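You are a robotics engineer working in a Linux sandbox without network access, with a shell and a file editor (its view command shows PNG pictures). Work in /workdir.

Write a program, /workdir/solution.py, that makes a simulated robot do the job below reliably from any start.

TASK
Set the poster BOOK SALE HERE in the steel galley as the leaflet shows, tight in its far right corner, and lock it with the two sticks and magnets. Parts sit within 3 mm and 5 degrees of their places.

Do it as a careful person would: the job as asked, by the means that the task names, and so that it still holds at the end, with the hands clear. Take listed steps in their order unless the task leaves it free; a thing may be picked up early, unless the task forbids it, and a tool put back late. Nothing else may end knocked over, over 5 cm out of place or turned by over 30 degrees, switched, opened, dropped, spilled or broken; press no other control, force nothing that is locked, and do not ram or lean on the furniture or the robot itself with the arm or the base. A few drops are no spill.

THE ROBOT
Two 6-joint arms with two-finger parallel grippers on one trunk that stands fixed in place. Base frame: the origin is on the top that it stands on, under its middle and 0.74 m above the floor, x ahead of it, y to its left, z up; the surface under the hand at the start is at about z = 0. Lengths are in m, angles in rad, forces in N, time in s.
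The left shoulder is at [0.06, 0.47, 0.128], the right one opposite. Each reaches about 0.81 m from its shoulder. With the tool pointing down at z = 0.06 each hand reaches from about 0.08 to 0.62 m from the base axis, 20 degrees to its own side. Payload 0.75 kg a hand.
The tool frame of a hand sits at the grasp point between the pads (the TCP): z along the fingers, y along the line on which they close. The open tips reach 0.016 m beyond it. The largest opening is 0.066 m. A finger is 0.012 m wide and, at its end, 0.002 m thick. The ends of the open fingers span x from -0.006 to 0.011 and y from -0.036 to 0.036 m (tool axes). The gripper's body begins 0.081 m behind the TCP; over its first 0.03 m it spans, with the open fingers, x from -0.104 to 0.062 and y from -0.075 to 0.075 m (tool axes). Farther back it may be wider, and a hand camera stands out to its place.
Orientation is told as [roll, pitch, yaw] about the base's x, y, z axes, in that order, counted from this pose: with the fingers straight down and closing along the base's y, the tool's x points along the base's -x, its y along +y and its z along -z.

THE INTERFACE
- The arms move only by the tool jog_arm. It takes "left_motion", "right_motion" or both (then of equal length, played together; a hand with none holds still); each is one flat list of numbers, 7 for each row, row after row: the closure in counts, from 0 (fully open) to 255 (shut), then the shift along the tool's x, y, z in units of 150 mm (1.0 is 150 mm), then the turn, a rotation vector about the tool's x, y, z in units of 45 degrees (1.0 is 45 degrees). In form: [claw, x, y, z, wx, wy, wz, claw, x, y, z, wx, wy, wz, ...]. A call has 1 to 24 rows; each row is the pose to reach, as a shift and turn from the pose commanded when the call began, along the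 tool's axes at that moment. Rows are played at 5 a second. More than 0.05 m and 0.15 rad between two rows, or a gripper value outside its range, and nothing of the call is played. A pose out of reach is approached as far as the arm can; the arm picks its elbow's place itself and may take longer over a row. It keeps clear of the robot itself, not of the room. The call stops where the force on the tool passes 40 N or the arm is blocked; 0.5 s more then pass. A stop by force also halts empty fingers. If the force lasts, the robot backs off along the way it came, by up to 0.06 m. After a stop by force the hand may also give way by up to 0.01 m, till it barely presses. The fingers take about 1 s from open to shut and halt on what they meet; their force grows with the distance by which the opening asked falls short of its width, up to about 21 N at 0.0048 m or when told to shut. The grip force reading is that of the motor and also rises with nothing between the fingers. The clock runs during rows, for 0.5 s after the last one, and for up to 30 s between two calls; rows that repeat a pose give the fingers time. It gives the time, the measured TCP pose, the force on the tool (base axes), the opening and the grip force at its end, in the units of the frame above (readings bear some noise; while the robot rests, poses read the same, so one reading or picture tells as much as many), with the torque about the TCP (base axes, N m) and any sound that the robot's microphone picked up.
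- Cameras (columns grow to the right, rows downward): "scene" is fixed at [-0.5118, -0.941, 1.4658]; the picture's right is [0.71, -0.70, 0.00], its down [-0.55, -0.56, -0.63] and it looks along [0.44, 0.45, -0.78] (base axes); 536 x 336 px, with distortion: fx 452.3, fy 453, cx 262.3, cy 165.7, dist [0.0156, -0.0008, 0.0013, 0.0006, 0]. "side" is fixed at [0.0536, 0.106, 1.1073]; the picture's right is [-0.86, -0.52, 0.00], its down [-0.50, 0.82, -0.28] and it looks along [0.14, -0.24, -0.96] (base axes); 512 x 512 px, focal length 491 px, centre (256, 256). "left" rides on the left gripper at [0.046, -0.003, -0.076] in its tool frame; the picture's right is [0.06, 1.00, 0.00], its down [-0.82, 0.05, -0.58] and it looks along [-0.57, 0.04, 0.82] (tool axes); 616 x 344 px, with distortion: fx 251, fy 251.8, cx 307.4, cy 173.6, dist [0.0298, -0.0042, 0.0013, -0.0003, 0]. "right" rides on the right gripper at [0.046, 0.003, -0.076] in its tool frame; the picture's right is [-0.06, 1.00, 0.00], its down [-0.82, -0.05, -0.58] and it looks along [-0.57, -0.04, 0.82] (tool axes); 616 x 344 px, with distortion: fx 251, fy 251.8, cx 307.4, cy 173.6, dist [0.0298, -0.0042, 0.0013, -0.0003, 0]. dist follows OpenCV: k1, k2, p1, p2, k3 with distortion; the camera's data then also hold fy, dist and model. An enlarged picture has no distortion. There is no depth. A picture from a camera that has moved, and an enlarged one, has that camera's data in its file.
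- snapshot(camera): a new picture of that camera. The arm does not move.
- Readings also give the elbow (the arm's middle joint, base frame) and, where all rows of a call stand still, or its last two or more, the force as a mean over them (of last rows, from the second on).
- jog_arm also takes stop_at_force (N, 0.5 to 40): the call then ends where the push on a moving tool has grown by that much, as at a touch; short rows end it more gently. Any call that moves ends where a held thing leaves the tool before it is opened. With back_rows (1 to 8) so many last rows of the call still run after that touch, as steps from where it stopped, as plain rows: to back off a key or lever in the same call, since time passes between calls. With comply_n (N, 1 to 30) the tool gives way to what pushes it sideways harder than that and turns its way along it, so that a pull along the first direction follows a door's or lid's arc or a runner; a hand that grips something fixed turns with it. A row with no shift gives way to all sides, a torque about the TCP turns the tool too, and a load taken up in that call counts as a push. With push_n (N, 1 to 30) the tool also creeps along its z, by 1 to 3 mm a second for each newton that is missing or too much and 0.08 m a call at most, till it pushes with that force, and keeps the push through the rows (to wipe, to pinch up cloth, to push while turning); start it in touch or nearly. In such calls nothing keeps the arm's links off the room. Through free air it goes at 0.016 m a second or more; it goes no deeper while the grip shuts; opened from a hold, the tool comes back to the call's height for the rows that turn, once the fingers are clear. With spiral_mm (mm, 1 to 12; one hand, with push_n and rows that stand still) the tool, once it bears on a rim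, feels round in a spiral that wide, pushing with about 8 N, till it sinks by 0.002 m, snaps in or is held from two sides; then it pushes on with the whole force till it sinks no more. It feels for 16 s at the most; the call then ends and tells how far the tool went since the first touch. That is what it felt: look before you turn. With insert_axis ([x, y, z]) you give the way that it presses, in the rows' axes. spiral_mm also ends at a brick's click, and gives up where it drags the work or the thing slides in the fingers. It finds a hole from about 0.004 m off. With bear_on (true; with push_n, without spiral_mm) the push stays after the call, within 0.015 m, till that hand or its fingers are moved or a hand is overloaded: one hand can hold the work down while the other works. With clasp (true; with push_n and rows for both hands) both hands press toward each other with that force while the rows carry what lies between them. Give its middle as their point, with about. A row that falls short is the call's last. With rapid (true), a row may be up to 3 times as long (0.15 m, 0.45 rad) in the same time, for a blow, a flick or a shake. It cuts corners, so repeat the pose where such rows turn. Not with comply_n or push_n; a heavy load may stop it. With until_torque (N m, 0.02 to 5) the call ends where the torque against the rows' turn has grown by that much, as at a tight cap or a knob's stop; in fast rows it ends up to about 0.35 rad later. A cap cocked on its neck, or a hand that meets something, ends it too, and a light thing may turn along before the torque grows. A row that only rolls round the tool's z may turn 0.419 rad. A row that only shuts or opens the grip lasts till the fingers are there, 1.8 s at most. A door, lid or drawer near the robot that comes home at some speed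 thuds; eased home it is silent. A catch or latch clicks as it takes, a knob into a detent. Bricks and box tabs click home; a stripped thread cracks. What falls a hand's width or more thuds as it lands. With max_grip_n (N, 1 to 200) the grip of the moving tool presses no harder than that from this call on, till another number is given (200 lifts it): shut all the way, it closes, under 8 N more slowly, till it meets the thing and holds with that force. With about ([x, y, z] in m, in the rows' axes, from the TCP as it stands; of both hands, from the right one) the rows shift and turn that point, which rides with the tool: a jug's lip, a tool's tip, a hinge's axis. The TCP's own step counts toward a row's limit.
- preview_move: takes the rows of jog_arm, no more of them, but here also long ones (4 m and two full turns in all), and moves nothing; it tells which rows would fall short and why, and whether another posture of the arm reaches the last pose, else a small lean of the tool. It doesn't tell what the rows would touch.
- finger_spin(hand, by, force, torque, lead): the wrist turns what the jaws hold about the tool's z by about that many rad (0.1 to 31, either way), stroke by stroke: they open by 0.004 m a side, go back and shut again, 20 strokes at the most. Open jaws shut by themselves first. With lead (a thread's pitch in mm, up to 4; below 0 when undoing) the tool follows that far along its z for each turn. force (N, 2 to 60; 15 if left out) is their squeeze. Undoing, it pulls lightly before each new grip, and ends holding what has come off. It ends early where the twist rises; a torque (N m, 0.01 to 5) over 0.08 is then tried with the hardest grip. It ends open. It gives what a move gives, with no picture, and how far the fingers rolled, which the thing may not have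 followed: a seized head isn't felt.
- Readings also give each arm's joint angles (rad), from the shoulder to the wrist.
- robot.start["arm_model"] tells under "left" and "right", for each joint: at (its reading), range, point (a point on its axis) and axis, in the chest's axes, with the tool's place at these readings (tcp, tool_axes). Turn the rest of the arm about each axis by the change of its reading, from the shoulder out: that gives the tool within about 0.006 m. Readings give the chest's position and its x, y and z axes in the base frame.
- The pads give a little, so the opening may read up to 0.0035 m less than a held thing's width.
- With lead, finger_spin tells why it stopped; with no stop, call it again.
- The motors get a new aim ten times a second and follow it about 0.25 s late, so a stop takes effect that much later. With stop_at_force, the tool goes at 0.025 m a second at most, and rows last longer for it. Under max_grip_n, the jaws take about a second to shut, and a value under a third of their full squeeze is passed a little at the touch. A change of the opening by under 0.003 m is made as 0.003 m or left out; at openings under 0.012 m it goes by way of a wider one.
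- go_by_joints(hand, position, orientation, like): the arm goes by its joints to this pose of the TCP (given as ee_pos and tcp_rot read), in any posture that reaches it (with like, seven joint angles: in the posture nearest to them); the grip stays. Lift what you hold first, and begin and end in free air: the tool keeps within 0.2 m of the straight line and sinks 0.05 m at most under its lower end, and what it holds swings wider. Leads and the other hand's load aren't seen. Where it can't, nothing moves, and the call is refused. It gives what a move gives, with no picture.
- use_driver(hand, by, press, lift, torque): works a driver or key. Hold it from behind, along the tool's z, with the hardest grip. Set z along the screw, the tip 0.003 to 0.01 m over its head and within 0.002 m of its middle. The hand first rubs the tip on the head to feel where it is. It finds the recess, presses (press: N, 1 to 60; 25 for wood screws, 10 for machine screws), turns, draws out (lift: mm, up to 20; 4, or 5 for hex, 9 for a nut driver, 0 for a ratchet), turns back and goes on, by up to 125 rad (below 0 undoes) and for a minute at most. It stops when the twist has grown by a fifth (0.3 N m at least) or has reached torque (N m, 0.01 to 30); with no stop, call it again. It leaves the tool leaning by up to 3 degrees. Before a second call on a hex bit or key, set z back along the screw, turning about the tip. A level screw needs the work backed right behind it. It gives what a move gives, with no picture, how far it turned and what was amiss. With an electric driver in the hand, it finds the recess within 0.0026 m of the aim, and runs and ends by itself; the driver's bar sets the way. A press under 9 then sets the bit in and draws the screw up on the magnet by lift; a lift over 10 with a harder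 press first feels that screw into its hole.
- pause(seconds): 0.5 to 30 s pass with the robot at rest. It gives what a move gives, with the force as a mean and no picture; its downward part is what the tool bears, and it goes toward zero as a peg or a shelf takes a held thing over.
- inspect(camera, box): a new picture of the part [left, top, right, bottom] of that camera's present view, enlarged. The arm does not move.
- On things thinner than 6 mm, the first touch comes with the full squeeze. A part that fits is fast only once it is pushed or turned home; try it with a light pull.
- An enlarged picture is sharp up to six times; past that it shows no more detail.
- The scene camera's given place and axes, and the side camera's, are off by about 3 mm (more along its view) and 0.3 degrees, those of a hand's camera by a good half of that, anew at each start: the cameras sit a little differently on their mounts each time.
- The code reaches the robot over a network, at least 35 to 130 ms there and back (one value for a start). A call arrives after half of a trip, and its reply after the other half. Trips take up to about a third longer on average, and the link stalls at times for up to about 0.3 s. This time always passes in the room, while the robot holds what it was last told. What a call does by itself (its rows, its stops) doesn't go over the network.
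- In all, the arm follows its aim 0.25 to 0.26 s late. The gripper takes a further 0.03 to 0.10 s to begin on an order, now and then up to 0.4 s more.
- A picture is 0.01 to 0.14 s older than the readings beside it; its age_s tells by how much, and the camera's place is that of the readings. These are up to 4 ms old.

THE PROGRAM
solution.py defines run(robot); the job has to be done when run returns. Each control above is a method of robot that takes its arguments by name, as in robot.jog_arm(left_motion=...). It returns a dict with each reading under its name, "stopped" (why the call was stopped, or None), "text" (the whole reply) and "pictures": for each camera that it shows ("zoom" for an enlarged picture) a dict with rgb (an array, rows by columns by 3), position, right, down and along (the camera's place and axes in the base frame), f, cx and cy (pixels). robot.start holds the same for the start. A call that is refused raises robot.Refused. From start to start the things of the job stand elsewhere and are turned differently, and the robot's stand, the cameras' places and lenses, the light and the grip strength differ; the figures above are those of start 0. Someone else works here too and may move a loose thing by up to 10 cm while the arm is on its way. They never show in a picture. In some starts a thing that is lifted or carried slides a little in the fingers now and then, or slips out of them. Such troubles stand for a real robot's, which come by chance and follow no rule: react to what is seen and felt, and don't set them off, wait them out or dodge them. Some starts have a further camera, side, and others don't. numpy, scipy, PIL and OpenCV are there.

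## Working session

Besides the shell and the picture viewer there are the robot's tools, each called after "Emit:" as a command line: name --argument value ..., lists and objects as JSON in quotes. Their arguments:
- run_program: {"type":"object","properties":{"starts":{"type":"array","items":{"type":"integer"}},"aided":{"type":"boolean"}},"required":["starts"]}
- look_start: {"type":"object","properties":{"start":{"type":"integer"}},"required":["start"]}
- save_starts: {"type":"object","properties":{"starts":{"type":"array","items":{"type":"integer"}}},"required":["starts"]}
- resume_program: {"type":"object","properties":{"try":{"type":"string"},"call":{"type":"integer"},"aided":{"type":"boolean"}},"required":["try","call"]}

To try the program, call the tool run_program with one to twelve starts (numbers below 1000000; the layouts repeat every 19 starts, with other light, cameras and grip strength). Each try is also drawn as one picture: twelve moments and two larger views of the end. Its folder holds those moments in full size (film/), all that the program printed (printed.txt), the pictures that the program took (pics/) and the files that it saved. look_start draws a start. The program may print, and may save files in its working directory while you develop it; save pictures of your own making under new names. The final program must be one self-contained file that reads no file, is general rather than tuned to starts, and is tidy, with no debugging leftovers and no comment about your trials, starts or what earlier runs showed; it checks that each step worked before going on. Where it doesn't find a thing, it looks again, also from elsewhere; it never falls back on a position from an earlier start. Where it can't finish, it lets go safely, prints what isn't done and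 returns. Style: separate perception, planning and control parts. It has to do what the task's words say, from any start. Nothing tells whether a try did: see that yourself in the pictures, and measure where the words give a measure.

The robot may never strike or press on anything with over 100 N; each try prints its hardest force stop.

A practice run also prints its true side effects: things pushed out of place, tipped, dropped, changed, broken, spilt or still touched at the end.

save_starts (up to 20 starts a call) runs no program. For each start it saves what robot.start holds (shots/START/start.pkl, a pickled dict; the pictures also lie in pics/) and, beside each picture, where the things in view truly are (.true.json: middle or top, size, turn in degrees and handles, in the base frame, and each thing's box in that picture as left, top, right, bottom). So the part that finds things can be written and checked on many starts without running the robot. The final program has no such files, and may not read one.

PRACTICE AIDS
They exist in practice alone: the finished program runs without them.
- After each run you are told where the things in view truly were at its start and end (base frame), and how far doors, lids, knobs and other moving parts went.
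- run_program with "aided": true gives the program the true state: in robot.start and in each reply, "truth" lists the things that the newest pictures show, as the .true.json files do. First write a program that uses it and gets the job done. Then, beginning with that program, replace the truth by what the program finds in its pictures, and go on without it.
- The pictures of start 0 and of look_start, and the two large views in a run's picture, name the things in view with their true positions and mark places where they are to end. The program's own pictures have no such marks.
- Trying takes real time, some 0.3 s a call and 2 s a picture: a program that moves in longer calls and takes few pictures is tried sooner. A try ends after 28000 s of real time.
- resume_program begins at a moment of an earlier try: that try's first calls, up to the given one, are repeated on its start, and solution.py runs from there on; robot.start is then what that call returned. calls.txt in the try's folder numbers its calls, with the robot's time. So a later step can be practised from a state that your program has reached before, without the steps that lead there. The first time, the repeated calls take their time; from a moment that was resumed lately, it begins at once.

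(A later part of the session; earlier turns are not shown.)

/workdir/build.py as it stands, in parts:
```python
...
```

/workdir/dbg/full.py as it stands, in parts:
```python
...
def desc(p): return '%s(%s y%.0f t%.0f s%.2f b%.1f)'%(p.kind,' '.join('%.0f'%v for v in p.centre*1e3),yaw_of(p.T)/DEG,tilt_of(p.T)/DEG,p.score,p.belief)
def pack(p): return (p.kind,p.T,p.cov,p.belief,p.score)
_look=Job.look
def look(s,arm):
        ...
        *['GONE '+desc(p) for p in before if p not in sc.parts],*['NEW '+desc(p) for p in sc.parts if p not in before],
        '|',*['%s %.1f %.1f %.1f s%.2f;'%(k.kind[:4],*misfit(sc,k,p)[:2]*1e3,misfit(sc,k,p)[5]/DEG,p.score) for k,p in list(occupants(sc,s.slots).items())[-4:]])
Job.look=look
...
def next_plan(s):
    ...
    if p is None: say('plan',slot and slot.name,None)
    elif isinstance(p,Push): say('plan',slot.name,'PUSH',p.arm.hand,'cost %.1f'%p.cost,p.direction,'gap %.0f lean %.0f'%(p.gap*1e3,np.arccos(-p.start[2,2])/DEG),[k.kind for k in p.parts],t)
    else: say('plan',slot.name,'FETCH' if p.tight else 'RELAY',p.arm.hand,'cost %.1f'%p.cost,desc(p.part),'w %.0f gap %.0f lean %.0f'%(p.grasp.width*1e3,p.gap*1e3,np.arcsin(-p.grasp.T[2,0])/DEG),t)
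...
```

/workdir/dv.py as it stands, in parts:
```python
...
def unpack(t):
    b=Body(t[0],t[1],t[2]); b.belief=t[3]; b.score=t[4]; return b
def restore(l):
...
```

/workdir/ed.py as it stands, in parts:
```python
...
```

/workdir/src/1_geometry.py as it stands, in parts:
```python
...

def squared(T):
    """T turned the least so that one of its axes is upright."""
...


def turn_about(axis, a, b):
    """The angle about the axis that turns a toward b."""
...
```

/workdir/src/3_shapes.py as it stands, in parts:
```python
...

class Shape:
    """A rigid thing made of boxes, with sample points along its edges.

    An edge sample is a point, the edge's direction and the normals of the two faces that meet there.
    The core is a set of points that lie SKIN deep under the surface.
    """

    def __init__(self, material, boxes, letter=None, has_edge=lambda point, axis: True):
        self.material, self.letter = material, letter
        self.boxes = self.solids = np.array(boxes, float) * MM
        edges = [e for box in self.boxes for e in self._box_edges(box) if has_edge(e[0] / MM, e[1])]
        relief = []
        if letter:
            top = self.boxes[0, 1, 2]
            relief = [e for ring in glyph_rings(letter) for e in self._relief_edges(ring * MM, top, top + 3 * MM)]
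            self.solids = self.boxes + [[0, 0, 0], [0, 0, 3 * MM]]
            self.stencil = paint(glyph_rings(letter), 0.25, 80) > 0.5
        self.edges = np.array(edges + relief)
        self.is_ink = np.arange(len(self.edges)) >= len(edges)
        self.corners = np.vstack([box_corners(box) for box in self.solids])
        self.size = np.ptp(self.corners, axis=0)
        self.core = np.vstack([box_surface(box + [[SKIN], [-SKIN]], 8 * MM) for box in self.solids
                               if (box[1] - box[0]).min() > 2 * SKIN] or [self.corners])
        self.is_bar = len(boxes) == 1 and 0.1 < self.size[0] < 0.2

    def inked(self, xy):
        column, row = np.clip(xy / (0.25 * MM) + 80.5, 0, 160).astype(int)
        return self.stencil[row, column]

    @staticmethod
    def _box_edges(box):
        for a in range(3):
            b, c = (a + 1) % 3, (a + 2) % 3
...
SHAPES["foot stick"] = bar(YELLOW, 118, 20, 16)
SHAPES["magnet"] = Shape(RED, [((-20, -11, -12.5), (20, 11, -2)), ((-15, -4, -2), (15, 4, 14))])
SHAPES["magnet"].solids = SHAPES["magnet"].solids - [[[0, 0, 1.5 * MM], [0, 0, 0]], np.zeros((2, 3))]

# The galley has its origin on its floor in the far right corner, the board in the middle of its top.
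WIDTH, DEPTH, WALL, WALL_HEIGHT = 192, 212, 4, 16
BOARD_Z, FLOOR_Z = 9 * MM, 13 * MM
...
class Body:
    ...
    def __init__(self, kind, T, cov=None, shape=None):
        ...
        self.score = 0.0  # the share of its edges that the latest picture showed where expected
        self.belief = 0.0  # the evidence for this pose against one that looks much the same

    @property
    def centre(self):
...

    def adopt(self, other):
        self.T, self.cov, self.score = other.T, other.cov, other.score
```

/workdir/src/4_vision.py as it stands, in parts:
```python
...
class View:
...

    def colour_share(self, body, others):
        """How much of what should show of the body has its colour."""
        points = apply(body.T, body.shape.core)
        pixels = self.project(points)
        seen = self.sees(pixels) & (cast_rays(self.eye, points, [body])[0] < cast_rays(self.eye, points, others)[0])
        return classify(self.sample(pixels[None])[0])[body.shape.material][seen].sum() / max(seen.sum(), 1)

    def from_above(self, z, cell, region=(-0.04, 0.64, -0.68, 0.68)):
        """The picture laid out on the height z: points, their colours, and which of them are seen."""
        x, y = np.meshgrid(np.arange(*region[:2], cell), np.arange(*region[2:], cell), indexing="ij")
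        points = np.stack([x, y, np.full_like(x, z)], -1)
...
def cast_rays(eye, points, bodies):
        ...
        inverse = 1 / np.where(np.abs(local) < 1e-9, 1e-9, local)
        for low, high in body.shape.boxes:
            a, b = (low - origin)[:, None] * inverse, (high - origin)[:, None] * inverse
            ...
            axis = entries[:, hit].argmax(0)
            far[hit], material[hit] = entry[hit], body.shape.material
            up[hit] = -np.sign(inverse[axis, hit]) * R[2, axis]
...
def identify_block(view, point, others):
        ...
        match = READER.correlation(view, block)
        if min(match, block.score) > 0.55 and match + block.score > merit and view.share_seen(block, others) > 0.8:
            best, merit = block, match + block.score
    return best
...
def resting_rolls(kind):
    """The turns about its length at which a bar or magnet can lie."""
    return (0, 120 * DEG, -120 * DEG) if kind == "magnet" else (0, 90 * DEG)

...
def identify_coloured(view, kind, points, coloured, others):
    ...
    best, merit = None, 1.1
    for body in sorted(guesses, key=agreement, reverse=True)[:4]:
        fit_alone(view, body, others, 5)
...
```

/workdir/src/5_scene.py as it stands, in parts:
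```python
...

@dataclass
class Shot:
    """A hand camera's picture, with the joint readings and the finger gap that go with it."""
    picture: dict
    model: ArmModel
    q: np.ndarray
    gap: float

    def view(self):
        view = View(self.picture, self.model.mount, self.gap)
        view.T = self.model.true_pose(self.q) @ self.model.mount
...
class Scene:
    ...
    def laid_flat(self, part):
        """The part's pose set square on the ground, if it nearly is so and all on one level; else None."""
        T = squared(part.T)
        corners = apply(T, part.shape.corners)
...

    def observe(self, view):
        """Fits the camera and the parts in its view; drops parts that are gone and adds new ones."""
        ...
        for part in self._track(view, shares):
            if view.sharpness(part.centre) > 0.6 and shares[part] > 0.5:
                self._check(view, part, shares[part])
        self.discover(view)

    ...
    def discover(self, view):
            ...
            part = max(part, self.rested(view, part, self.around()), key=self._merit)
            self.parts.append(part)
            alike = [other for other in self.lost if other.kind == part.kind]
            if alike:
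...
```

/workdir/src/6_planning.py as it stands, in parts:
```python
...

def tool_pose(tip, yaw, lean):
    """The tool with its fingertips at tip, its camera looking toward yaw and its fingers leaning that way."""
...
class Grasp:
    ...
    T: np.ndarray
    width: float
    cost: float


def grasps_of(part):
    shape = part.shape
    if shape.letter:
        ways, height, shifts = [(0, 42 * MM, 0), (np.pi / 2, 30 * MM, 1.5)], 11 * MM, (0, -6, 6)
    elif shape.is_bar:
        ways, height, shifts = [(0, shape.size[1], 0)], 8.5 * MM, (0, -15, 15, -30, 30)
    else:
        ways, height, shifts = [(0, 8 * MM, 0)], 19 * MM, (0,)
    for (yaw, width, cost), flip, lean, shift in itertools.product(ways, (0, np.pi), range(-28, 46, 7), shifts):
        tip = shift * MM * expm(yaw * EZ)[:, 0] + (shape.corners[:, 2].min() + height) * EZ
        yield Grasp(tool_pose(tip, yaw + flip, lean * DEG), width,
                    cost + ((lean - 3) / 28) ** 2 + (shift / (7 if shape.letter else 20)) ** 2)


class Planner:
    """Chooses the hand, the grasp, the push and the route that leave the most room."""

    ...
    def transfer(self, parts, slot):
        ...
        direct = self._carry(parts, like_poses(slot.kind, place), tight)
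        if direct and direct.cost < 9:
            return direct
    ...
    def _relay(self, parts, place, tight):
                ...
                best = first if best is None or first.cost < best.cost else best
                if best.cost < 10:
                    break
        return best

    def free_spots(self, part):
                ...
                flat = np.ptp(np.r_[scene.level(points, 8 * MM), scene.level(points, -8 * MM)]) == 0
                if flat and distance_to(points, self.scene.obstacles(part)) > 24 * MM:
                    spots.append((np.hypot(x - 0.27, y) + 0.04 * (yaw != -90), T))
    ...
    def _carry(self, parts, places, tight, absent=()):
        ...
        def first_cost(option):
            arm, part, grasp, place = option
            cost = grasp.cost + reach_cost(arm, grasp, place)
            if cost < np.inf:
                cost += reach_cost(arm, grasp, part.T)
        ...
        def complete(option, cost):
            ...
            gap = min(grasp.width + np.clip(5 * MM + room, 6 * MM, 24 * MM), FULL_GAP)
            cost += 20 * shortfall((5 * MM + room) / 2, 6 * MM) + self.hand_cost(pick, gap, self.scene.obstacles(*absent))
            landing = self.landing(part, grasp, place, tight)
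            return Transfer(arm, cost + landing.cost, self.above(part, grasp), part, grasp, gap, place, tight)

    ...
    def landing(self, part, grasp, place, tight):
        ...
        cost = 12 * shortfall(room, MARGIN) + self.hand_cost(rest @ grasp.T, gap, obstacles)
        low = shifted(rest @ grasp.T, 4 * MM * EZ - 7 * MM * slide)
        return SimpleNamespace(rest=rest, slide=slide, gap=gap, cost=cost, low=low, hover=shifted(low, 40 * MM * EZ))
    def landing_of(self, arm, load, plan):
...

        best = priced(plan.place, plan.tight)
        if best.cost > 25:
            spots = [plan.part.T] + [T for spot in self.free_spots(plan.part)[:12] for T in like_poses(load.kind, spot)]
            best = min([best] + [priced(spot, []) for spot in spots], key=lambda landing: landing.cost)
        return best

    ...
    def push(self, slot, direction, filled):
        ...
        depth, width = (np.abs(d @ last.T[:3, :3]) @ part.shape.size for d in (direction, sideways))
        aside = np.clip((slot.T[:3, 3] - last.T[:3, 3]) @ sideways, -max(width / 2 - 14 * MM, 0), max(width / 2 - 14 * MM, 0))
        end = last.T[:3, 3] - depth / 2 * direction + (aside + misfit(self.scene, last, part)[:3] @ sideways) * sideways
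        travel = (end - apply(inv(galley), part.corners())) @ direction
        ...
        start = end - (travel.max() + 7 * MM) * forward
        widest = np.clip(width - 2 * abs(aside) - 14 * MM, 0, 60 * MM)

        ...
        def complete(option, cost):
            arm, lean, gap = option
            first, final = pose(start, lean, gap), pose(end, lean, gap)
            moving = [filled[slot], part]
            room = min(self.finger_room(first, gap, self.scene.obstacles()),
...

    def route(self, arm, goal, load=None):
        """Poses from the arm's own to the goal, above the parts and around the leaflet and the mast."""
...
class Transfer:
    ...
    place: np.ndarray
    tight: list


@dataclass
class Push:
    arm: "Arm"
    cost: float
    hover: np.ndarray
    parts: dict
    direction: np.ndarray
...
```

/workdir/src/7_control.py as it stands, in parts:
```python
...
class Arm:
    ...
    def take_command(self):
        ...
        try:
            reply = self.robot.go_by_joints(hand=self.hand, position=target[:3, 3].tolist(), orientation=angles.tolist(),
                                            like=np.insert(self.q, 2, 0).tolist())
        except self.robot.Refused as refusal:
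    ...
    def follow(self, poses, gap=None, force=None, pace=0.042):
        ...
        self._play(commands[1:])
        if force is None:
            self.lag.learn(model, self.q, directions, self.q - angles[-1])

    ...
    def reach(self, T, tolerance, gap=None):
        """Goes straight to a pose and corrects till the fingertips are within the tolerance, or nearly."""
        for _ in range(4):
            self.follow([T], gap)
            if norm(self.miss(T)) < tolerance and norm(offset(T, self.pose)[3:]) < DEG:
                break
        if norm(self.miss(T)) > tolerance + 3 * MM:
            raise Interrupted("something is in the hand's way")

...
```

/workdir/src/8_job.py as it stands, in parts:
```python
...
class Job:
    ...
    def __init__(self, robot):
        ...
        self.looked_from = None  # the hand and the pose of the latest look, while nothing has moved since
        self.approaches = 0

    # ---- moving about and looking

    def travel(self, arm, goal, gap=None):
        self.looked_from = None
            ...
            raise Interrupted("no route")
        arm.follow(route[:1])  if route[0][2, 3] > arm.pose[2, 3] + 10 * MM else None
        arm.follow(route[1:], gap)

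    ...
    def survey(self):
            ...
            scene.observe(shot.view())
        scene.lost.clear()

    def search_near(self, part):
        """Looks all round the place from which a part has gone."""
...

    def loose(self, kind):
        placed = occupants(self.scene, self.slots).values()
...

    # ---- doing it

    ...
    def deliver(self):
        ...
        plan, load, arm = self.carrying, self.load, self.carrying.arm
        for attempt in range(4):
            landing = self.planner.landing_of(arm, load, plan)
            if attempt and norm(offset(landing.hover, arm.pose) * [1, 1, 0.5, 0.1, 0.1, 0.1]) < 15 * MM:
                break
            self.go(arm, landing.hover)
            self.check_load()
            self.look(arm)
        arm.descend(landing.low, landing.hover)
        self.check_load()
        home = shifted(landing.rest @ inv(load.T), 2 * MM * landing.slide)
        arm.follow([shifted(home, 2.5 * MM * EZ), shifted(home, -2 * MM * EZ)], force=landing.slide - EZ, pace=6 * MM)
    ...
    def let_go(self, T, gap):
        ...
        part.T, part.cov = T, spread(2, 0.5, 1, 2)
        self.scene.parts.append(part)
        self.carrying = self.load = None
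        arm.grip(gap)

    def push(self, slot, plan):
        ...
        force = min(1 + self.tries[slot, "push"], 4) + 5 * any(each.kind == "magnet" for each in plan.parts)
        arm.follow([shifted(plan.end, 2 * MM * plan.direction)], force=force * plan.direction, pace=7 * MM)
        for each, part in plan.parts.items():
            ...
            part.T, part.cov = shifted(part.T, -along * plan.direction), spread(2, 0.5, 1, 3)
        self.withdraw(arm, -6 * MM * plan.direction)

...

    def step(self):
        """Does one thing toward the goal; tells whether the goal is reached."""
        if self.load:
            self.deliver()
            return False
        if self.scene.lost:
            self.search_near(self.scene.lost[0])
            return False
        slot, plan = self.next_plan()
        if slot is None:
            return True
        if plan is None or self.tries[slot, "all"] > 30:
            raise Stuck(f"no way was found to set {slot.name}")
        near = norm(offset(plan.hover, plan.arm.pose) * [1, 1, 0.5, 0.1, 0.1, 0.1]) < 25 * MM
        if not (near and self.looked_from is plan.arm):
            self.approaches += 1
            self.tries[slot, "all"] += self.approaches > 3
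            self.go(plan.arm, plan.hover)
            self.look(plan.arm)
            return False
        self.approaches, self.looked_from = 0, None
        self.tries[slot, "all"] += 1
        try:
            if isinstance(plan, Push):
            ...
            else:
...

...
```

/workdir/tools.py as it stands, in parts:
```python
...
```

View /workdir/tmp/a.png

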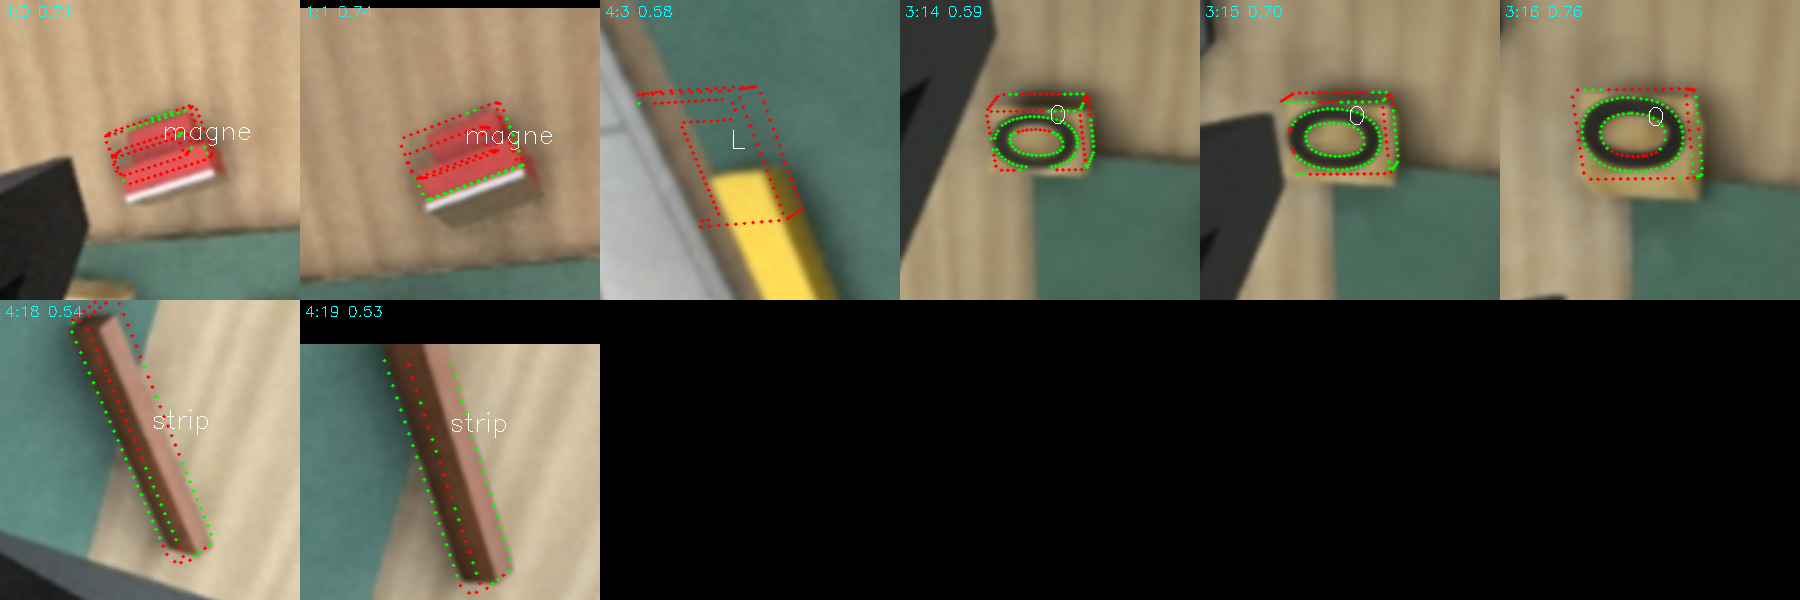

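```bash
cd /workdir; python - <<'E'
from ed import *
f='src/3_shapes.py'
cut(f,'class Shape:','    def inked','''class Shape:
    """A rigid thing made of boxes, with sample points along its edges.

    An edge sample is a point, the edge's direction and the normals of the two faces that meet there.
    The core is a set of points that lie SKIN deep under the surface; ups are the directions that can
    point up while it rests on level ground.
    """

    def __init__(self, material, boxes, letter=None, has_edge=lambda point, axis: True, sole=None):
        self.material, self.letter = material, letter
        self.boxes = self.solids = np.array(boxes, float) * MM
        self.faces = [(box, material) for box in self.boxes]
        self.ups = np.vstack([np.eye(3), -np.eye(3)])
        edges = [e for box in self.boxes for e in self._box_edges(box) if has_edge(e[0] / MM, e[1])]
        relief = []
        if letter:
            top = self.boxes[0, 1, 2]
            relief = [e for ring in glyph_rings(letter) for e in self._relief_edges(ring * MM, top, top + 3 * MM)]
            self.solids = self.boxes + [[0, 0, 0], [0, 0, 3 * MM]]
            self.stencil = paint(glyph_rings(letter), 0.25, 80) > 0.5
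        if sole:
            self.faces.append((np.array(sole) * MM, STEEL))
            self.solids = np.array([(self.faces[-1][0][0], self.boxes[0, 1]), *self.boxes[1:]])
        self.edges = np.array(edges + relief)
        self.is_ink = np.arange(len(self.edges)) >= len(edges)
        self.corners = np.vstack([box_corners(box) for box in self.solids])
        self.size = np.ptp(self.corners, axis=0)
        self.core = np.vstack([box_surface(box + [[SKIN], [-SKIN]], 6 * MM) for box in self.solids
                               if (box[1] - box[0]).min() > 2 * SKIN] or [self.corners])
        self.is_bar = len(boxes) == 1 and 0.1 < self.size[0] < 0.2

''')
cut(f,'SHAPES["magnet"] = ','\n# The galley has','''SHAPES["magnet"] = Shape(RED, [((-20, -11, -12), (20, 11, -2)), ((-15, -4, -2), (15, 4, 14))],
                         sole=((-20, -11, -14), (20, 11, -12)))
SHAPES["magnet"].ups = unit(np.array([EZ, EY, -EY, (0, 16, -7), (0, -16, -7)]))
''')
sub(f,'''    def adopt(self''','''    def squared(self):
        """The pose turned the least so that the body rests on one of its faces."""
        ups = self.shape.ups @ self.T[:3, :3].T
        up = ups[ups[:, 2].argmax()]
        return moved(self.T, np.r_[0, 0, 0, np.arccos(min(up[2], 1)) * unit(np.cross(up, EZ))])

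    def adopt(self''')
cut('src/1_geometry.py','def squared','def turn_about','')
sub('src/5_scene.py','squared(part.T)','part.squared()',9)
f='src/4_vision.py'
sub(f,'for low, high in body.shape.boxes:','for (low, high), colour in body.shape.faces:')
sub(f,'entry[hit], body.shape.material','entry[hit], colour')
cut(f,'    def colour_share','    def from_above','''    def colour_share(self, body, others):
        """How much of what should show of the body has the colour that it should."""
        points = apply(body.T, body.shape.core)
        pixels = self.project(points)
        far, material, _ = cast_rays(self.eye, points, [body])
        seen = self.sees(pixels) & (far < cast_rays(self.eye, points, others)[0]) & (material != STEEL)
        colours = classify(self.sample(pixels[None])[0])
        return sum((colours[each] & seen & (material == each)).sum() for each in colours) / max(seen.sum(), 1)

''')
sub(f,'''        if min(match, block.score) > 0.55 and match + block.score > merit and view.share_seen(block, others) > 0.8:
''','''        whole = view.share_seen(block, others) > 0.8 and view.colour_share(block, others) > 0.5
        if whole and min(match, block.score) > 0.55 and match + block.score > merit:
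''')
sub(f,'return (0, 120 * DEG, -120 * DEG) if kind == "magnet" else (0, 90 * DEG)','return np.array((0, 90, -90, 114, -114) if kind == "magnet" else (0, 90)) * DEG')
sub(f,'sorted(guesses, key=agreement, reverse=True)[:4]','sorted(guesses, key=agreement, reverse=True)[:6]')
E
cat > t8.py <<'E'
from dv import *
s=int(sys.argv[1]); kind=sys.argv[2]; p=np.r_[[float(u)*MM for u in sys.argv[3].split(',')],0.02]
shots,G,B,parts=pickle.load(open(f'tmp/shots{s}.pkl','rb'))
sc=Scene(); sc.set_galley(G); sc.board.T=B; ims=[]
for i,sh in enumerate(shots):
    v=sh.view(); sc.observe(v); qs=[q for q in sc.parts if norm(q.centre-p)<.03]
    if v.sees(v.project(p),12) and (p-v.eye)@v.T[:3,2]>0 and v.sharpness(p)>.4:
        print(i,'%.2f'%v.sharpness(p),[desc(q)+' c%.2f'%v.colour_share(q,sc.around(q)) for q in qs])
        im=draw(v,qs,[],3,False); c=(v.project(p)*3).astype(int)
        ims.append(cv2.copyMakeBorder(im,150,150,150,150,0)[c[1]:c[1]+300,c[0]:c[0]+300].copy())
mosaic(ims,6,'tmp/a.png')
E
python t8.py 1 magnet 389,-492; python t8.py 3 O 217,395;  python t8.py 4 strip 516,240;  python t8.py 3 strip 505,344;python t8.py 4 L 489,-333; python t8.py 4 E 176,6
```

```text
0 0.71 ['magnet(384 -488 9 y12 t114 s0.90 b0.0) c0.97']
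1 0.74 ['magnet(384 -489 9 y12 t113 s0.87 b0.0) c0.96']
14 0.59 []
15 0.70 []
16 0.76 ['O(210 401 11 y99 t0 s0.67 b0.0) c0.72']
18 0.53 ['strip(516 243 12 y129 t98 s0.54 b0.0) c0.83']
19 0.53 ['strip(517 244 12 y130 t101 s0.75 b0.0) c0.98']
16 0.52 ['strip(500 350 14 y143 t102 s0.45 b0.0) c0.56']
17 0.55 ['strip(503 348 12 y132 t120 s0.73 b0.0) c0.97']
0 0.42 []
2 0.56 []
3 0.58 []
4 0.43 ['E(179 7 17 y-15 t4 s0.78 b0.0) c0.63']
9 0.74 ['E(176 11 12 y-15 t0 s0.84 b0.0) c0.85']
13 0.72 ['E(176 12 12 y-15 t0 s0.88 b0.0) c0.78']
18 0.43 ['E(176 12 12 y-15 t0 s0.88 b0.0) c0.72']
19 0.53 ['E(176 12 12 y-16 t0 s0.80 b0.0) c0.82']
23 0.78 ['E(176 12 11 y-15 t0 s0.92 b0.0) c0.84']
```

```bash
cd /workdir; cat > t9.py <<'E'
from dv import *
s=int(sys.argv[1]); p=np.r_[[float(u)*MM for u in sys.argv[2].split(',')],0.02]
shots,G,B,parts=pickle.load(open(f'tmp/shots{s}.pkl','rb'))
sc=Scene(); sc.set_galley(G); sc.board.T=B; ims=[]
o=prog.fit_alone
for i in map(int,sys.argv[3:]):
    v=shots[i].view(); sc.parts=[]
    def fa(view,body,others,within=4):
        T0=body.T; r=o(view,body,others,within)
        if norm(body.centre-p)<.04 and body.kind=='strip':
            print(i,'from',(T0[:3,3]*1e3).round(),round(tilt_of(T0)/DEG),'->',desc(body),'c%.2f clr %.1f'%(v.colour_share(body,[]),1e3*sc.clearance(body,sc.fixtures())))
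            im=draw(v,[body],sc.fixtures(),3,False); c=(v.project(p)*3).astype(int)
            ims.append(cv2.copyMakeBorder(im,150,150,150,150,0)[c[1]:c[1]+300,c[0]+50:c[0]+250].copy())
        return r
    prog.fit_alone=fa
    sc.observe(v)
mosaic(ims,8,'tmp/a.png')
E
python t9.py 4 516,240 18 19
```

```text
18 from [513. 246.  17.] 0 -> strip(515 244 15 y-48 t10 s0.94 b0.0) c0.99 clr -0.4
18 from [513. 246.  17.] 90 -> strip(522 241 6 y-52 t80 s0.62 b0.0) c0.94 clr -6.1
18 from [520. 243.   8.] 0 -> strip(519 246 8 y-52 t0 s0.77 b0.0) c0.95 clr -9.0
18 from [515. 244.  16.] 10 -> strip(515 244 16 y-48 t11 s0.95 b0.0) c1.00 clr -0.1
19 from [511. 247.  17.] 0 -> strip(513 246 16 y-51 t7 s0.99 b0.0) c1.00 clr -0.2
19 from [513. 245.  17.] 90 -> strip(522 244 7 y-53 t87 s0.73 b0.0) c0.98 clr -4.6
19 from [519. 247.   8.] 0 -> strip(520 247 8 y-53 t0 s0.79 b0.0) c1.00 clr -9.0
19 from [513. 246.  17.] 7 -> strip(513 245 17 y-50 t8 s0.99 b0.0) c1.00 clr 0.1
```

View /workdir/tmp/a.png

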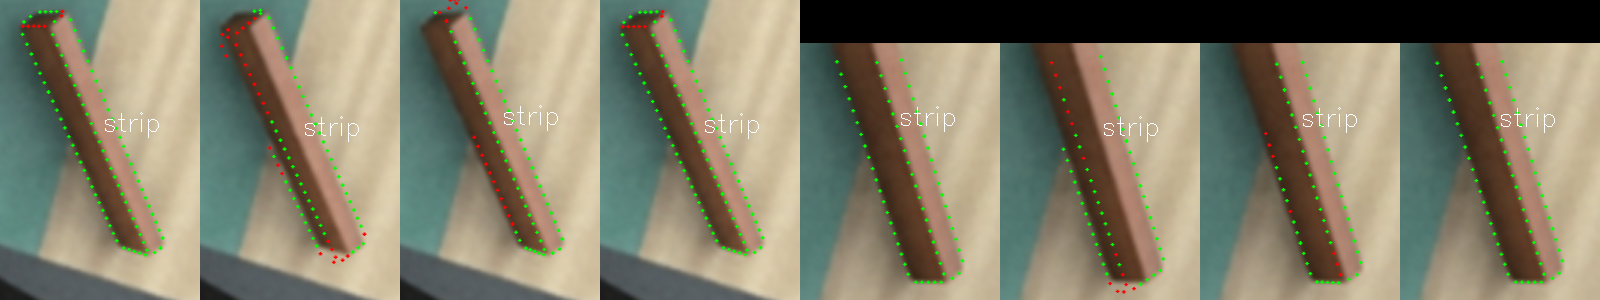

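```bash
cd /workdir; python - <<'E'
from ed import *
f='src/3_shapes.py'
sub(f,'''        self.belief = 0.0  # the evidence for this pose against one that looks much the same
''','''        self.belief = 0.0  # the evidence for this pose against one that looks much the same
        self.sharpest = 0.0  # the sharpness of the best picture that has shown it
''')
f='src/5_scene.py'
sub(f,'''            if view.sharpness(part.centre) > 0.6 and shares[part] > 0.5:
                self._check(view, part, shares[part])
''','''            sharpness = view.sharpness(part.centre)
            if sharpness > min(0.6, 0.9 * part.sharpest) and shares[part] > 0.5:
                self._check(view, part, shares[part])
                part.sharpest = max(part.sharpest, sharpness)
''')
sub(f,'''            self.parts.append(part)
            alike''','''            part.sharpest = view.sharpness(part.centre)
            self.parts.append(part)
            alike''')

f='src/6_planning.py'
sub(f,'''def tool_pose(''','''def intruders(scene, slot, filled):
    """The parts that lie in the galley where the hand needs room for the slot."""
    points = apply(scene.galley.T @ slot.T, SHAPES[slot.kind].core)
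    return [part for part in scene.parts if part not in filled.values() and scene.in_galley(part.centre, 15 * MM)
            and distance_to(points, [part]) < 28 * MM]


def tool_pose(''')
cut(f,'def grasps_of','class Planner','''def grasps_of(part):
    """Grasps from above; a bar is held off its middle, so that the camera sees both of its ends."""
    shape, centre = part.shape, 0.0
    if shape.letter:
        ways, height, shifts = [(0, 42 * MM, 0), (np.pi / 2, 30 * MM, 1.5)], 11 * MM, {0: 0, -6: 0.7, 6: 0.7}
    elif shape.is_bar:
        ways, height, shifts = [(0, shape.size[1], 0)], 8.5 * MM, {0: 0, -12: 0.7, 25: 2.5, 50: 4}
        centre = 35 * MM - shape.size[0] / 2
    else:
        ways, height, shifts = [(0, 8 * MM, 0)], 19 * MM, {0: 0}
    for (yaw, width, cost), flip, lean, shift in itertools.product(ways, (0, np.pi), range(-28, 46, 7), shifts):
        tip = (centre + shift * MM) * expm((yaw + flip) * EZ)[:, 0] + (shape.corners[:, 2].min() + height) * EZ
        yield Grasp(tool_pose(tip, yaw + flip, lean * DEG), width, cost + shifts[shift] + (lean / 28) ** 2)


''')
sub(f,'''    width: float
    cost: float

''','''    width: float
    cost: float

    @property
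    def lean(self):
        return np.arctan2(-self.T[2, 0], -self.T[2, 2])

''')
sub(f,'direct.cost < 9:','direct.cost < 5:')
sub(f,'''                if best.cost < 10:
                    break
        return best
''','''                if best.cost < 9:
                    break
        return best

    def set_aside(self, part):
        """The best way to take a part out of the galley."""
        spots = [T for T in self.free_spots(part) if not self.scene.in_galley(T[:3, 3])]
        return self._carry([part], spots[:8], [])
''')
sub(f,'''                if flat and distance_to(points, self.scene.obstacles(part)) > 24 * MM:''','''                clings = part.kind == "magnet" and scene.in_galley(T[:3, 3])
                if flat and not clings and distance_to(points, scene.obstacles(part)) > 28 * MM:''')
sub(f,'''            cost = grasp.cost + reach_cost(arm, grasp, place)
''','''            cost = grasp.cost + bool(tight) * (max(grasp.lean / DEG - 14, 0) / 8) ** 2 + reach_cost(arm, grasp, place)
''')
sub(f,'4 * MM * EZ - 7 * MM * slide)','4 * MM * EZ - (10 if part.shape.is_bar else 7) * MM * slide)')
sub(f,'''        best = priced(plan.place, plan.tight)
        if best.cost > 25:
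            spots = [plan.part.T] + [T for spot in self.free_spots(plan.part)[:12] for T in like_poses(load.kind, spot)]
''','''        best = priced(plan.place, plan.tight)
        best.cost += 20 * plan.setbacks ** 2
        if best.cost > 25:
            spots = [T for spot in self.free_spots(plan.part)[:16] for T in like_poses(load.kind, spot)]
''')
sub(f,'''    tight: list

''','''    tight: list
    setbacks: int = 0

''')
sub(f,'''    def route(self''','''    def inspection(self, part, attempt):
        """A close look down on the part, from another side at each attempt."""
        looks = []
        for arm, yaw, lean in itertools.product(self.arms, (0, 90, -90, 180), (-20, 0)):
            T = self.viewpoint(arm, part.centre, 0.085, yaw * DEG, lean * DEG)
            if T is not None:
                astray = norm((apply(T, FINGERTIP) - part.centre)[:2])
                looks.append(Look(arm, (astray / 0.03) ** 2 + lean / 40 + self.approach_cost(arm, T), T))
        return sorted(looks, key=lambda look: look.cost)[attempt % min(len(looks), 6)] if looks else None

    def route(self''')
sub(f,'''@dataclass
class Transfer:
    arm: "Arm"
    cost: float
    hover: np.ndarray
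''','''@dataclass
class Look:
    arm: "Arm"
    cost: float
    hover: np.ndarray


@dataclass
class Transfer(Look):
''')
sub(f,'''class Push:
    arm: "Arm"
    cost: float
    hover: np.ndarray
''','''class Push(Look):
''')
sub(f,'''        aside = np.clip((slot.T[:3, 3] - last.T[:3, 3]) @ sideways, -max(width / 2 - 14 * MM, 0), max(width / 2 - 14 * MM, 0))
''','''        aside = np.clip((slot.T[:3, 3] - last.T[:3, 3]) @ sideways, *np.array([-1, 1]) * max(width / 2 - 30 * MM, 0))
''')
sub(f,'''            first, final = pose(start, lean, gap), pose(end, lean, gap)
''','''            first, final = pose(start, lean, gap), pose(end + MM * snug, lean, gap)
''')
sub(f,'''        widest = np.clip(''','''        snug = galley[:3, :3] @ (sum(last.tight) @ sideways * sideways)
        widest = np.clip(''')
sub(f,'''            cost += 20 * shortfall((5 * MM + room) / 2, 6 * MM) + self.hand_cost(pick, gap, self.scene.obstacles(*absent))
''','''            cost += 20 * shortfall((5 * MM + room) / 2, 6 * MM)
            cost += self.hand_cost(pick, gap, self.scene.obstacles(*absent))
''')

f='src/7_control.py'
sub(f,'''        if force is None:
            self.lag''','''        if force is None and norm(self.miss(way[-1])) < 6 * MM:
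            self.lag''')
sub(f,'''        for _ in range(4):
            self.follow([T], gap)
            if norm(self.miss(T)) < tolerance and norm(offset(T, self.pose)[3:]) < DEG:
                break
        if norm(self.miss(T)) > tolerance + 3 * MM:
''','''        for attempt in range(4):
            self.follow([T], gap)
            miss = norm(self.miss(T))
            if (miss < tolerance and norm(offset(T, self.pose)[3:]) < DEG) or (attempt and miss > 6 * MM):
                break
        if miss > tolerance + 3 * MM:
''')
sub(f,'''            reply = self.robot.go_by_joints(hand=self.hand, position=target[:3, 3].tolist(), orientation=angles.tolist(),
                                            like=np.insert(self.q, 2, 0).tolist())''','''            reply = self.robot.go_by_joints(hand=self.hand, position=target[:3, 3].tolist(),
                                            orientation=angles.tolist(), like=np.insert(self.q, 2, 0).tolist())''')

f='src/8_job.py'
sub(f,'''        self.approaches = 0

''','''        self.approaches = 0
        self.surveyed = False
        self.reached = 0  # how many of the slots have been right so far

''')
sub(f,'''        arm.follow(route[:1])  if route[0][2, 3] > arm.pose[2, 3] + 10 * MM else None
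''','''        if route[0][2, 3] > arm.pose[2, 3] + 10 * MM:
            arm.follow(route[:1])
''')
sub(f,'''        scene.lost.clear()
''','''        scene.lost.clear()
        self.surveyed = True
''')
cut(f,'    def loose(self','    # ---- doing it','''    def filled(self):
        return occupants(self.scene, self.slots[:self.reached + 1])

    def loose(self, kind):
        placed = self.filled().values()
        return [part for part in self.scene.parts if part.kind == kind and part not in placed]

    def next_plan(self):
        """The first slot that is not known to be right and a plan for it; no slot when all are."""
        for number, slot in enumerate(self.slots):
            if number > self.reached:
                self.reached = number
                if slot.kind == "magnet" and self.slots[number - 1].kind != "magnet":
                    self.scene.doubt_everything()
                    return self.next_plan()
            filled = self.filled()
            part = filled.get(slot)
            if part is None:
                self.done.discard(slot)
                return slot, self.fetch_plan(slot, filled)
            slack = [looseness(self.scene, slot, part, direction) for direction in slot.tight]
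            d = misfit(self.scene, slot, part)
            pushes = self.tries[slot, "push"]
            limit = self.ALLOWED if pushes >= 4 else self.STILL_TIGHT if slot in self.done else self.TIGHT
            astray = len(slot.tight) == 1 and norm(np.cross(slot.tight[0], d[:3] * [1, 1, 0])) > limit + 0.6 * MM
            if astray or (max(slack) > limit and pushes >= 7):
                return slot, self.planner.transfer([part], slot)
            if max(slack) > limit:
                return slot, self.planner.push(slot, slot.tight[np.argmax(slack)], filled)
            if np.trace(part.cov[:2, :2]) > (1.6 * MM) ** 2 and self.tries[slot, "look"] < 4:
                return slot, self.planner.inspection(part, self.tries[slot, "look"])
            self.done.add(slot)
        if self.reached < len(self.slots):
            self.reached = len(self.slots)
            self.scene.doubt_everything()
            return self.next_plan()
        return None, None

    def fetch_plan(self, slot, filled):
        in_the_way = intruders(self.scene, slot, filled)
        if len(in_the_way) == 1 and in_the_way[0].kind == slot.kind:
            return self.planner.transfer(in_the_way, slot)
        if in_the_way:
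            return min(filter(None, map(self.planner.set_aside, in_the_way)), key=lambda plan: plan.cost, default=None)
        if not self.loose(slot.kind):
            self.search_everywhere(slot.kind)
        return self.planner.transfer(self.loose(slot.kind), slot)

''')
sub(f,'''        arm.descend(landing.low, landing.hover)
        self.check_load()
''','''        plan.setbacks += 1
        arm.descend(landing.low, landing.hover)
        self.check_load()
''')
sub(f,'''        self.scene.parts.append(part)
        self.carrying''','''        self.scene.parts.append(part)
        self.scene.disturb(part.corners())
        self.carrying''')
sub(f,'''        self.withdraw(arm, -6''','''        self.scene.disturb(np.vstack([part.corners() for part in plan.parts.values()]))
        self.withdraw(arm, -6''')
sub(f,'shifted(plan.end, 2 * MM * plan.direction)','shifted(plan.end, 1.5 * MM * plan.direction)')
cut(f,'    def step(self)',None,'''    def step(self):
        """Does one thing toward the goal; tells whether the goal is reached."""
        if not self.surveyed:
            self.survey()
        elif self.load:
            self.deliver()
        elif self.scene.lost:
            self.search_near(self.scene.lost[0])
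        else:
            slot, plan = self.next_plan()
            if slot is None:
                return True
            if plan is None or self.tries[slot, "all"] > 30:
                raise Stuck(f"no way was found to set {slot.name}")
            self.carry_out(slot, plan)
        return False

    def carry_out(self, slot, plan):
        """Goes above the work and looks; acts only on a plan that was made from such a look."""
        near = norm(offset(plan.hover, plan.arm.pose) * [1, 1, 0.5, 0.1, 0.1, 0.1]) < 25 * MM
        if type(plan) is Look or not (near and self.looked_from is plan.arm):
            self.approaches += 1
            self.tries[slot, "all"] += self.approaches > 4
            self.tries[slot, "look"] += type(plan) is Look
            self.go(plan.arm, plan.hover)
            self.look(plan.arm)
            return
        self.approaches, self.looked_from = 0, None
        self.tries[slot, "all"] += 1
        self.tries[slot, "push"] = self.tries[slot, "push"] + 1 if isinstance(plan, Push) else 0
        self.tries[slot, "look"] = 0
        try:
            if isinstance(plan, Push):
                self.push(slot, plan)
            else:
                self.pick(plan)
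        except Interrupted:
            self.planner.failures.append(plan.hover)
            raise

    def recover(self):
        """After a setback: brings the hands up, and finds out what they hold and what has changed."""
        for arm in self.arms:
            low = arm.pose[2, 3] < 0.06
            if low:
                self.scene.disturb(apply(arm.pose, FINGERTIP)[None])
            if arm.command is None:
                arm.take_command()
            elif low:
                arm.follow([shifted(arm.pose, HOVER * EZ)])
            holder = self.carrying and self.carrying.arm is arm
            if holder and arm.gap < self.carrying.grasp.width - 5.5 * MM:
                self.carrying.part.T = arm.pose @ self.load.T
                self.scene.lose(self.carrying.part)
                self.carrying = self.load = None
            elif holder or not (low and self.surveyed):
                continue
            arm.grip(FULL_GAP)
            self.look(arm)

    def work(self):
        setbacks, shaken = 0, True
        while setbacks < 40:
            try:
                if shaken:
                    self.recover()
                shaken = False
                if self.step():
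                    return
            except Interrupted as reason:
                print("Setback:", reason)
                setbacks, shaken = setbacks + 1, True
        raise Stuck("too many setbacks")

    def retire(self):
        """Sets down what is still held, on a free spot, and draws the hands back."""
        for _ in range(4):
            try:
                self.recover()
                if self.load:
                    self.carrying.setbacks = 9
                    self.deliver()
                for arm in self.arms:
                    self.park(arm)
                return
            except Interrupted as reason:
                print("Setback:", reason)


def run(robot):
    job = Job(robot)
    try:
        job.work()
        print("The poster is set and locked.")
    except Stuck as reason:
        print(f"Stopped: {reason}. Not done:", ", ".join(slot.name for slot in job.slots if slot not in job.done))
    job.retire()
''')
sub('src/5_scene.py','''    def observe(self''','''    def doubt_everything(self):
        for part in self.parts:
            part.cov = part.cov + spread(2, 0, 0, 2)

    def observe(self''')
f='dbg/full.py'
sub(f,"    elif isinstance(p,Push)","    elif type(p) is Look: say('plan',slot.name,'LOOK',p.arm.hand,'cost %.1f'%p.cost)\n    elif isinstance(p,Push)")
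sub(f,"list(occupants(sc,s.slots).items())[-4:]","list(s.filled().items())[-3:]")
sub(f,"(p.kind,p.T,p.cov,p.belief,p.score)","(p.kind,p.T,p.cov,p.belief,p.score,p.sharpest)")
sub('dv.py',"b.score=t[4]; return b","b.score=t[4]; b.sharpest=t[5] if len(t)>5 else 1; return b")
E
cat t3.py
```

```text
# dry planning on true layouts
from dv import *
def true_scene(s):
    sc=Scene(); T=truth(s); 
    ys=[t['centre'][1] for t in T]
    cy=CY[s%19]; sc.set_galley(planar((0.439,cy,FLOOR_Z),0))
    slope=sc.board.T@frame(expm(LEAFLET_LEAN*EY),(0.15+LEAFLET_GAP,0,-BOARD_Z)); sc.leaflet=[Body('leaflet',slope,shape=Shape(TABLE,[((0,-420,0),(250,30,310))]))]
    return sc
for s in map(int,sys.argv[1:]):
    shots,GT,BT,parts=pickle.load(open(f'tmp/shots{s}.pkl','rb'))
    rb=Replay(f'runs/008_start{s}'); job=Job(rb); sc=job.scene; sc.set_galley(GT); sc.board.T=BT; sc.parts=[Body(k,T,spread(1,1,1,1)) for k,T in parts]
    slope=sc.board.T@frame(expm(LEAFLET_LEAN*EY),(0.15+LEAFLET_GAP,0,-BOARD_Z)); sc.leaflet=[Body('leaflet',slope,shape=Shape(TABLE,[((0,-420,0),(250,30,310))]))]
    for it in range(60):
        t=time.time(); slot,p=job.next_plan(); t=time.time()-t
        if slot is None: break
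        if p is None: print(slot.name,'NONE'); sc_part=job.loose(slot.kind)[0]; sc_part.T=sc.galley.T@slot.T; continue
        p.arm.q=p.arm.model.readings_for(p.hover)
        if isinstance(p,Push):
            print('      push',p.arm.hand,'%.1f'%p.cost,p.direction.round(),'gap %.0f lean %.0f'%(p.gap*1e3,np.arccos(-p.start[2,2])/DEG),'%.1fs'%t)
            for k,q in p.parts.items(): q.T=min(like_poses(k.kind,sc.galley.T@k.T),key=lambda T:norm(offset(T,q.T)))
        else:
            L=job.planner.landing(p.part,p.grasp,p.place,p.tight)
            print(slot.kind,'fetch' if p.tight else 'RELAY',p.arm.hand,'%.1f'%p.cost,(p.part.centre*1e3).round(),'w %.0f gap %.0f lean %.0f standoff %.0f lc %.1f'%(p.grasp.width*1e3,p.gap*1e3,np.arcsin(-p.grasp.T[2,0])/DEG,norm(L.rest[:3,3]-p.place[:3,3])*1e3,L.cost),'%.1fs'%t,end='' if p.tight and slot.kind!='magnet' else '\n')
            p.part.T=L.rest
```

```bash
cd /workdir && ls && wc -l src/*.py
```

```text
ba.py
base.py
build.py
dbg
dev1.py
dv.py
ed.py
kin.py
lg.sh
old
pics
prog.py
runs
see.py
shots
solution.py
src
start0
t1.py
t2.py
t3.py
t4.py
t5.py
t6.py
t7.py
t8.py
t9.py
tmp
tools.py
   182 src/1_geometry.py
    44 src/2_glyphs.py
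   164 src/3_shapes.py
   483 src/4_vision.py
   307 src/5_scene.py
   433 src/6_planning.py
   168 src/7_control.py
   335 src/8_job.py
  2116 total
```

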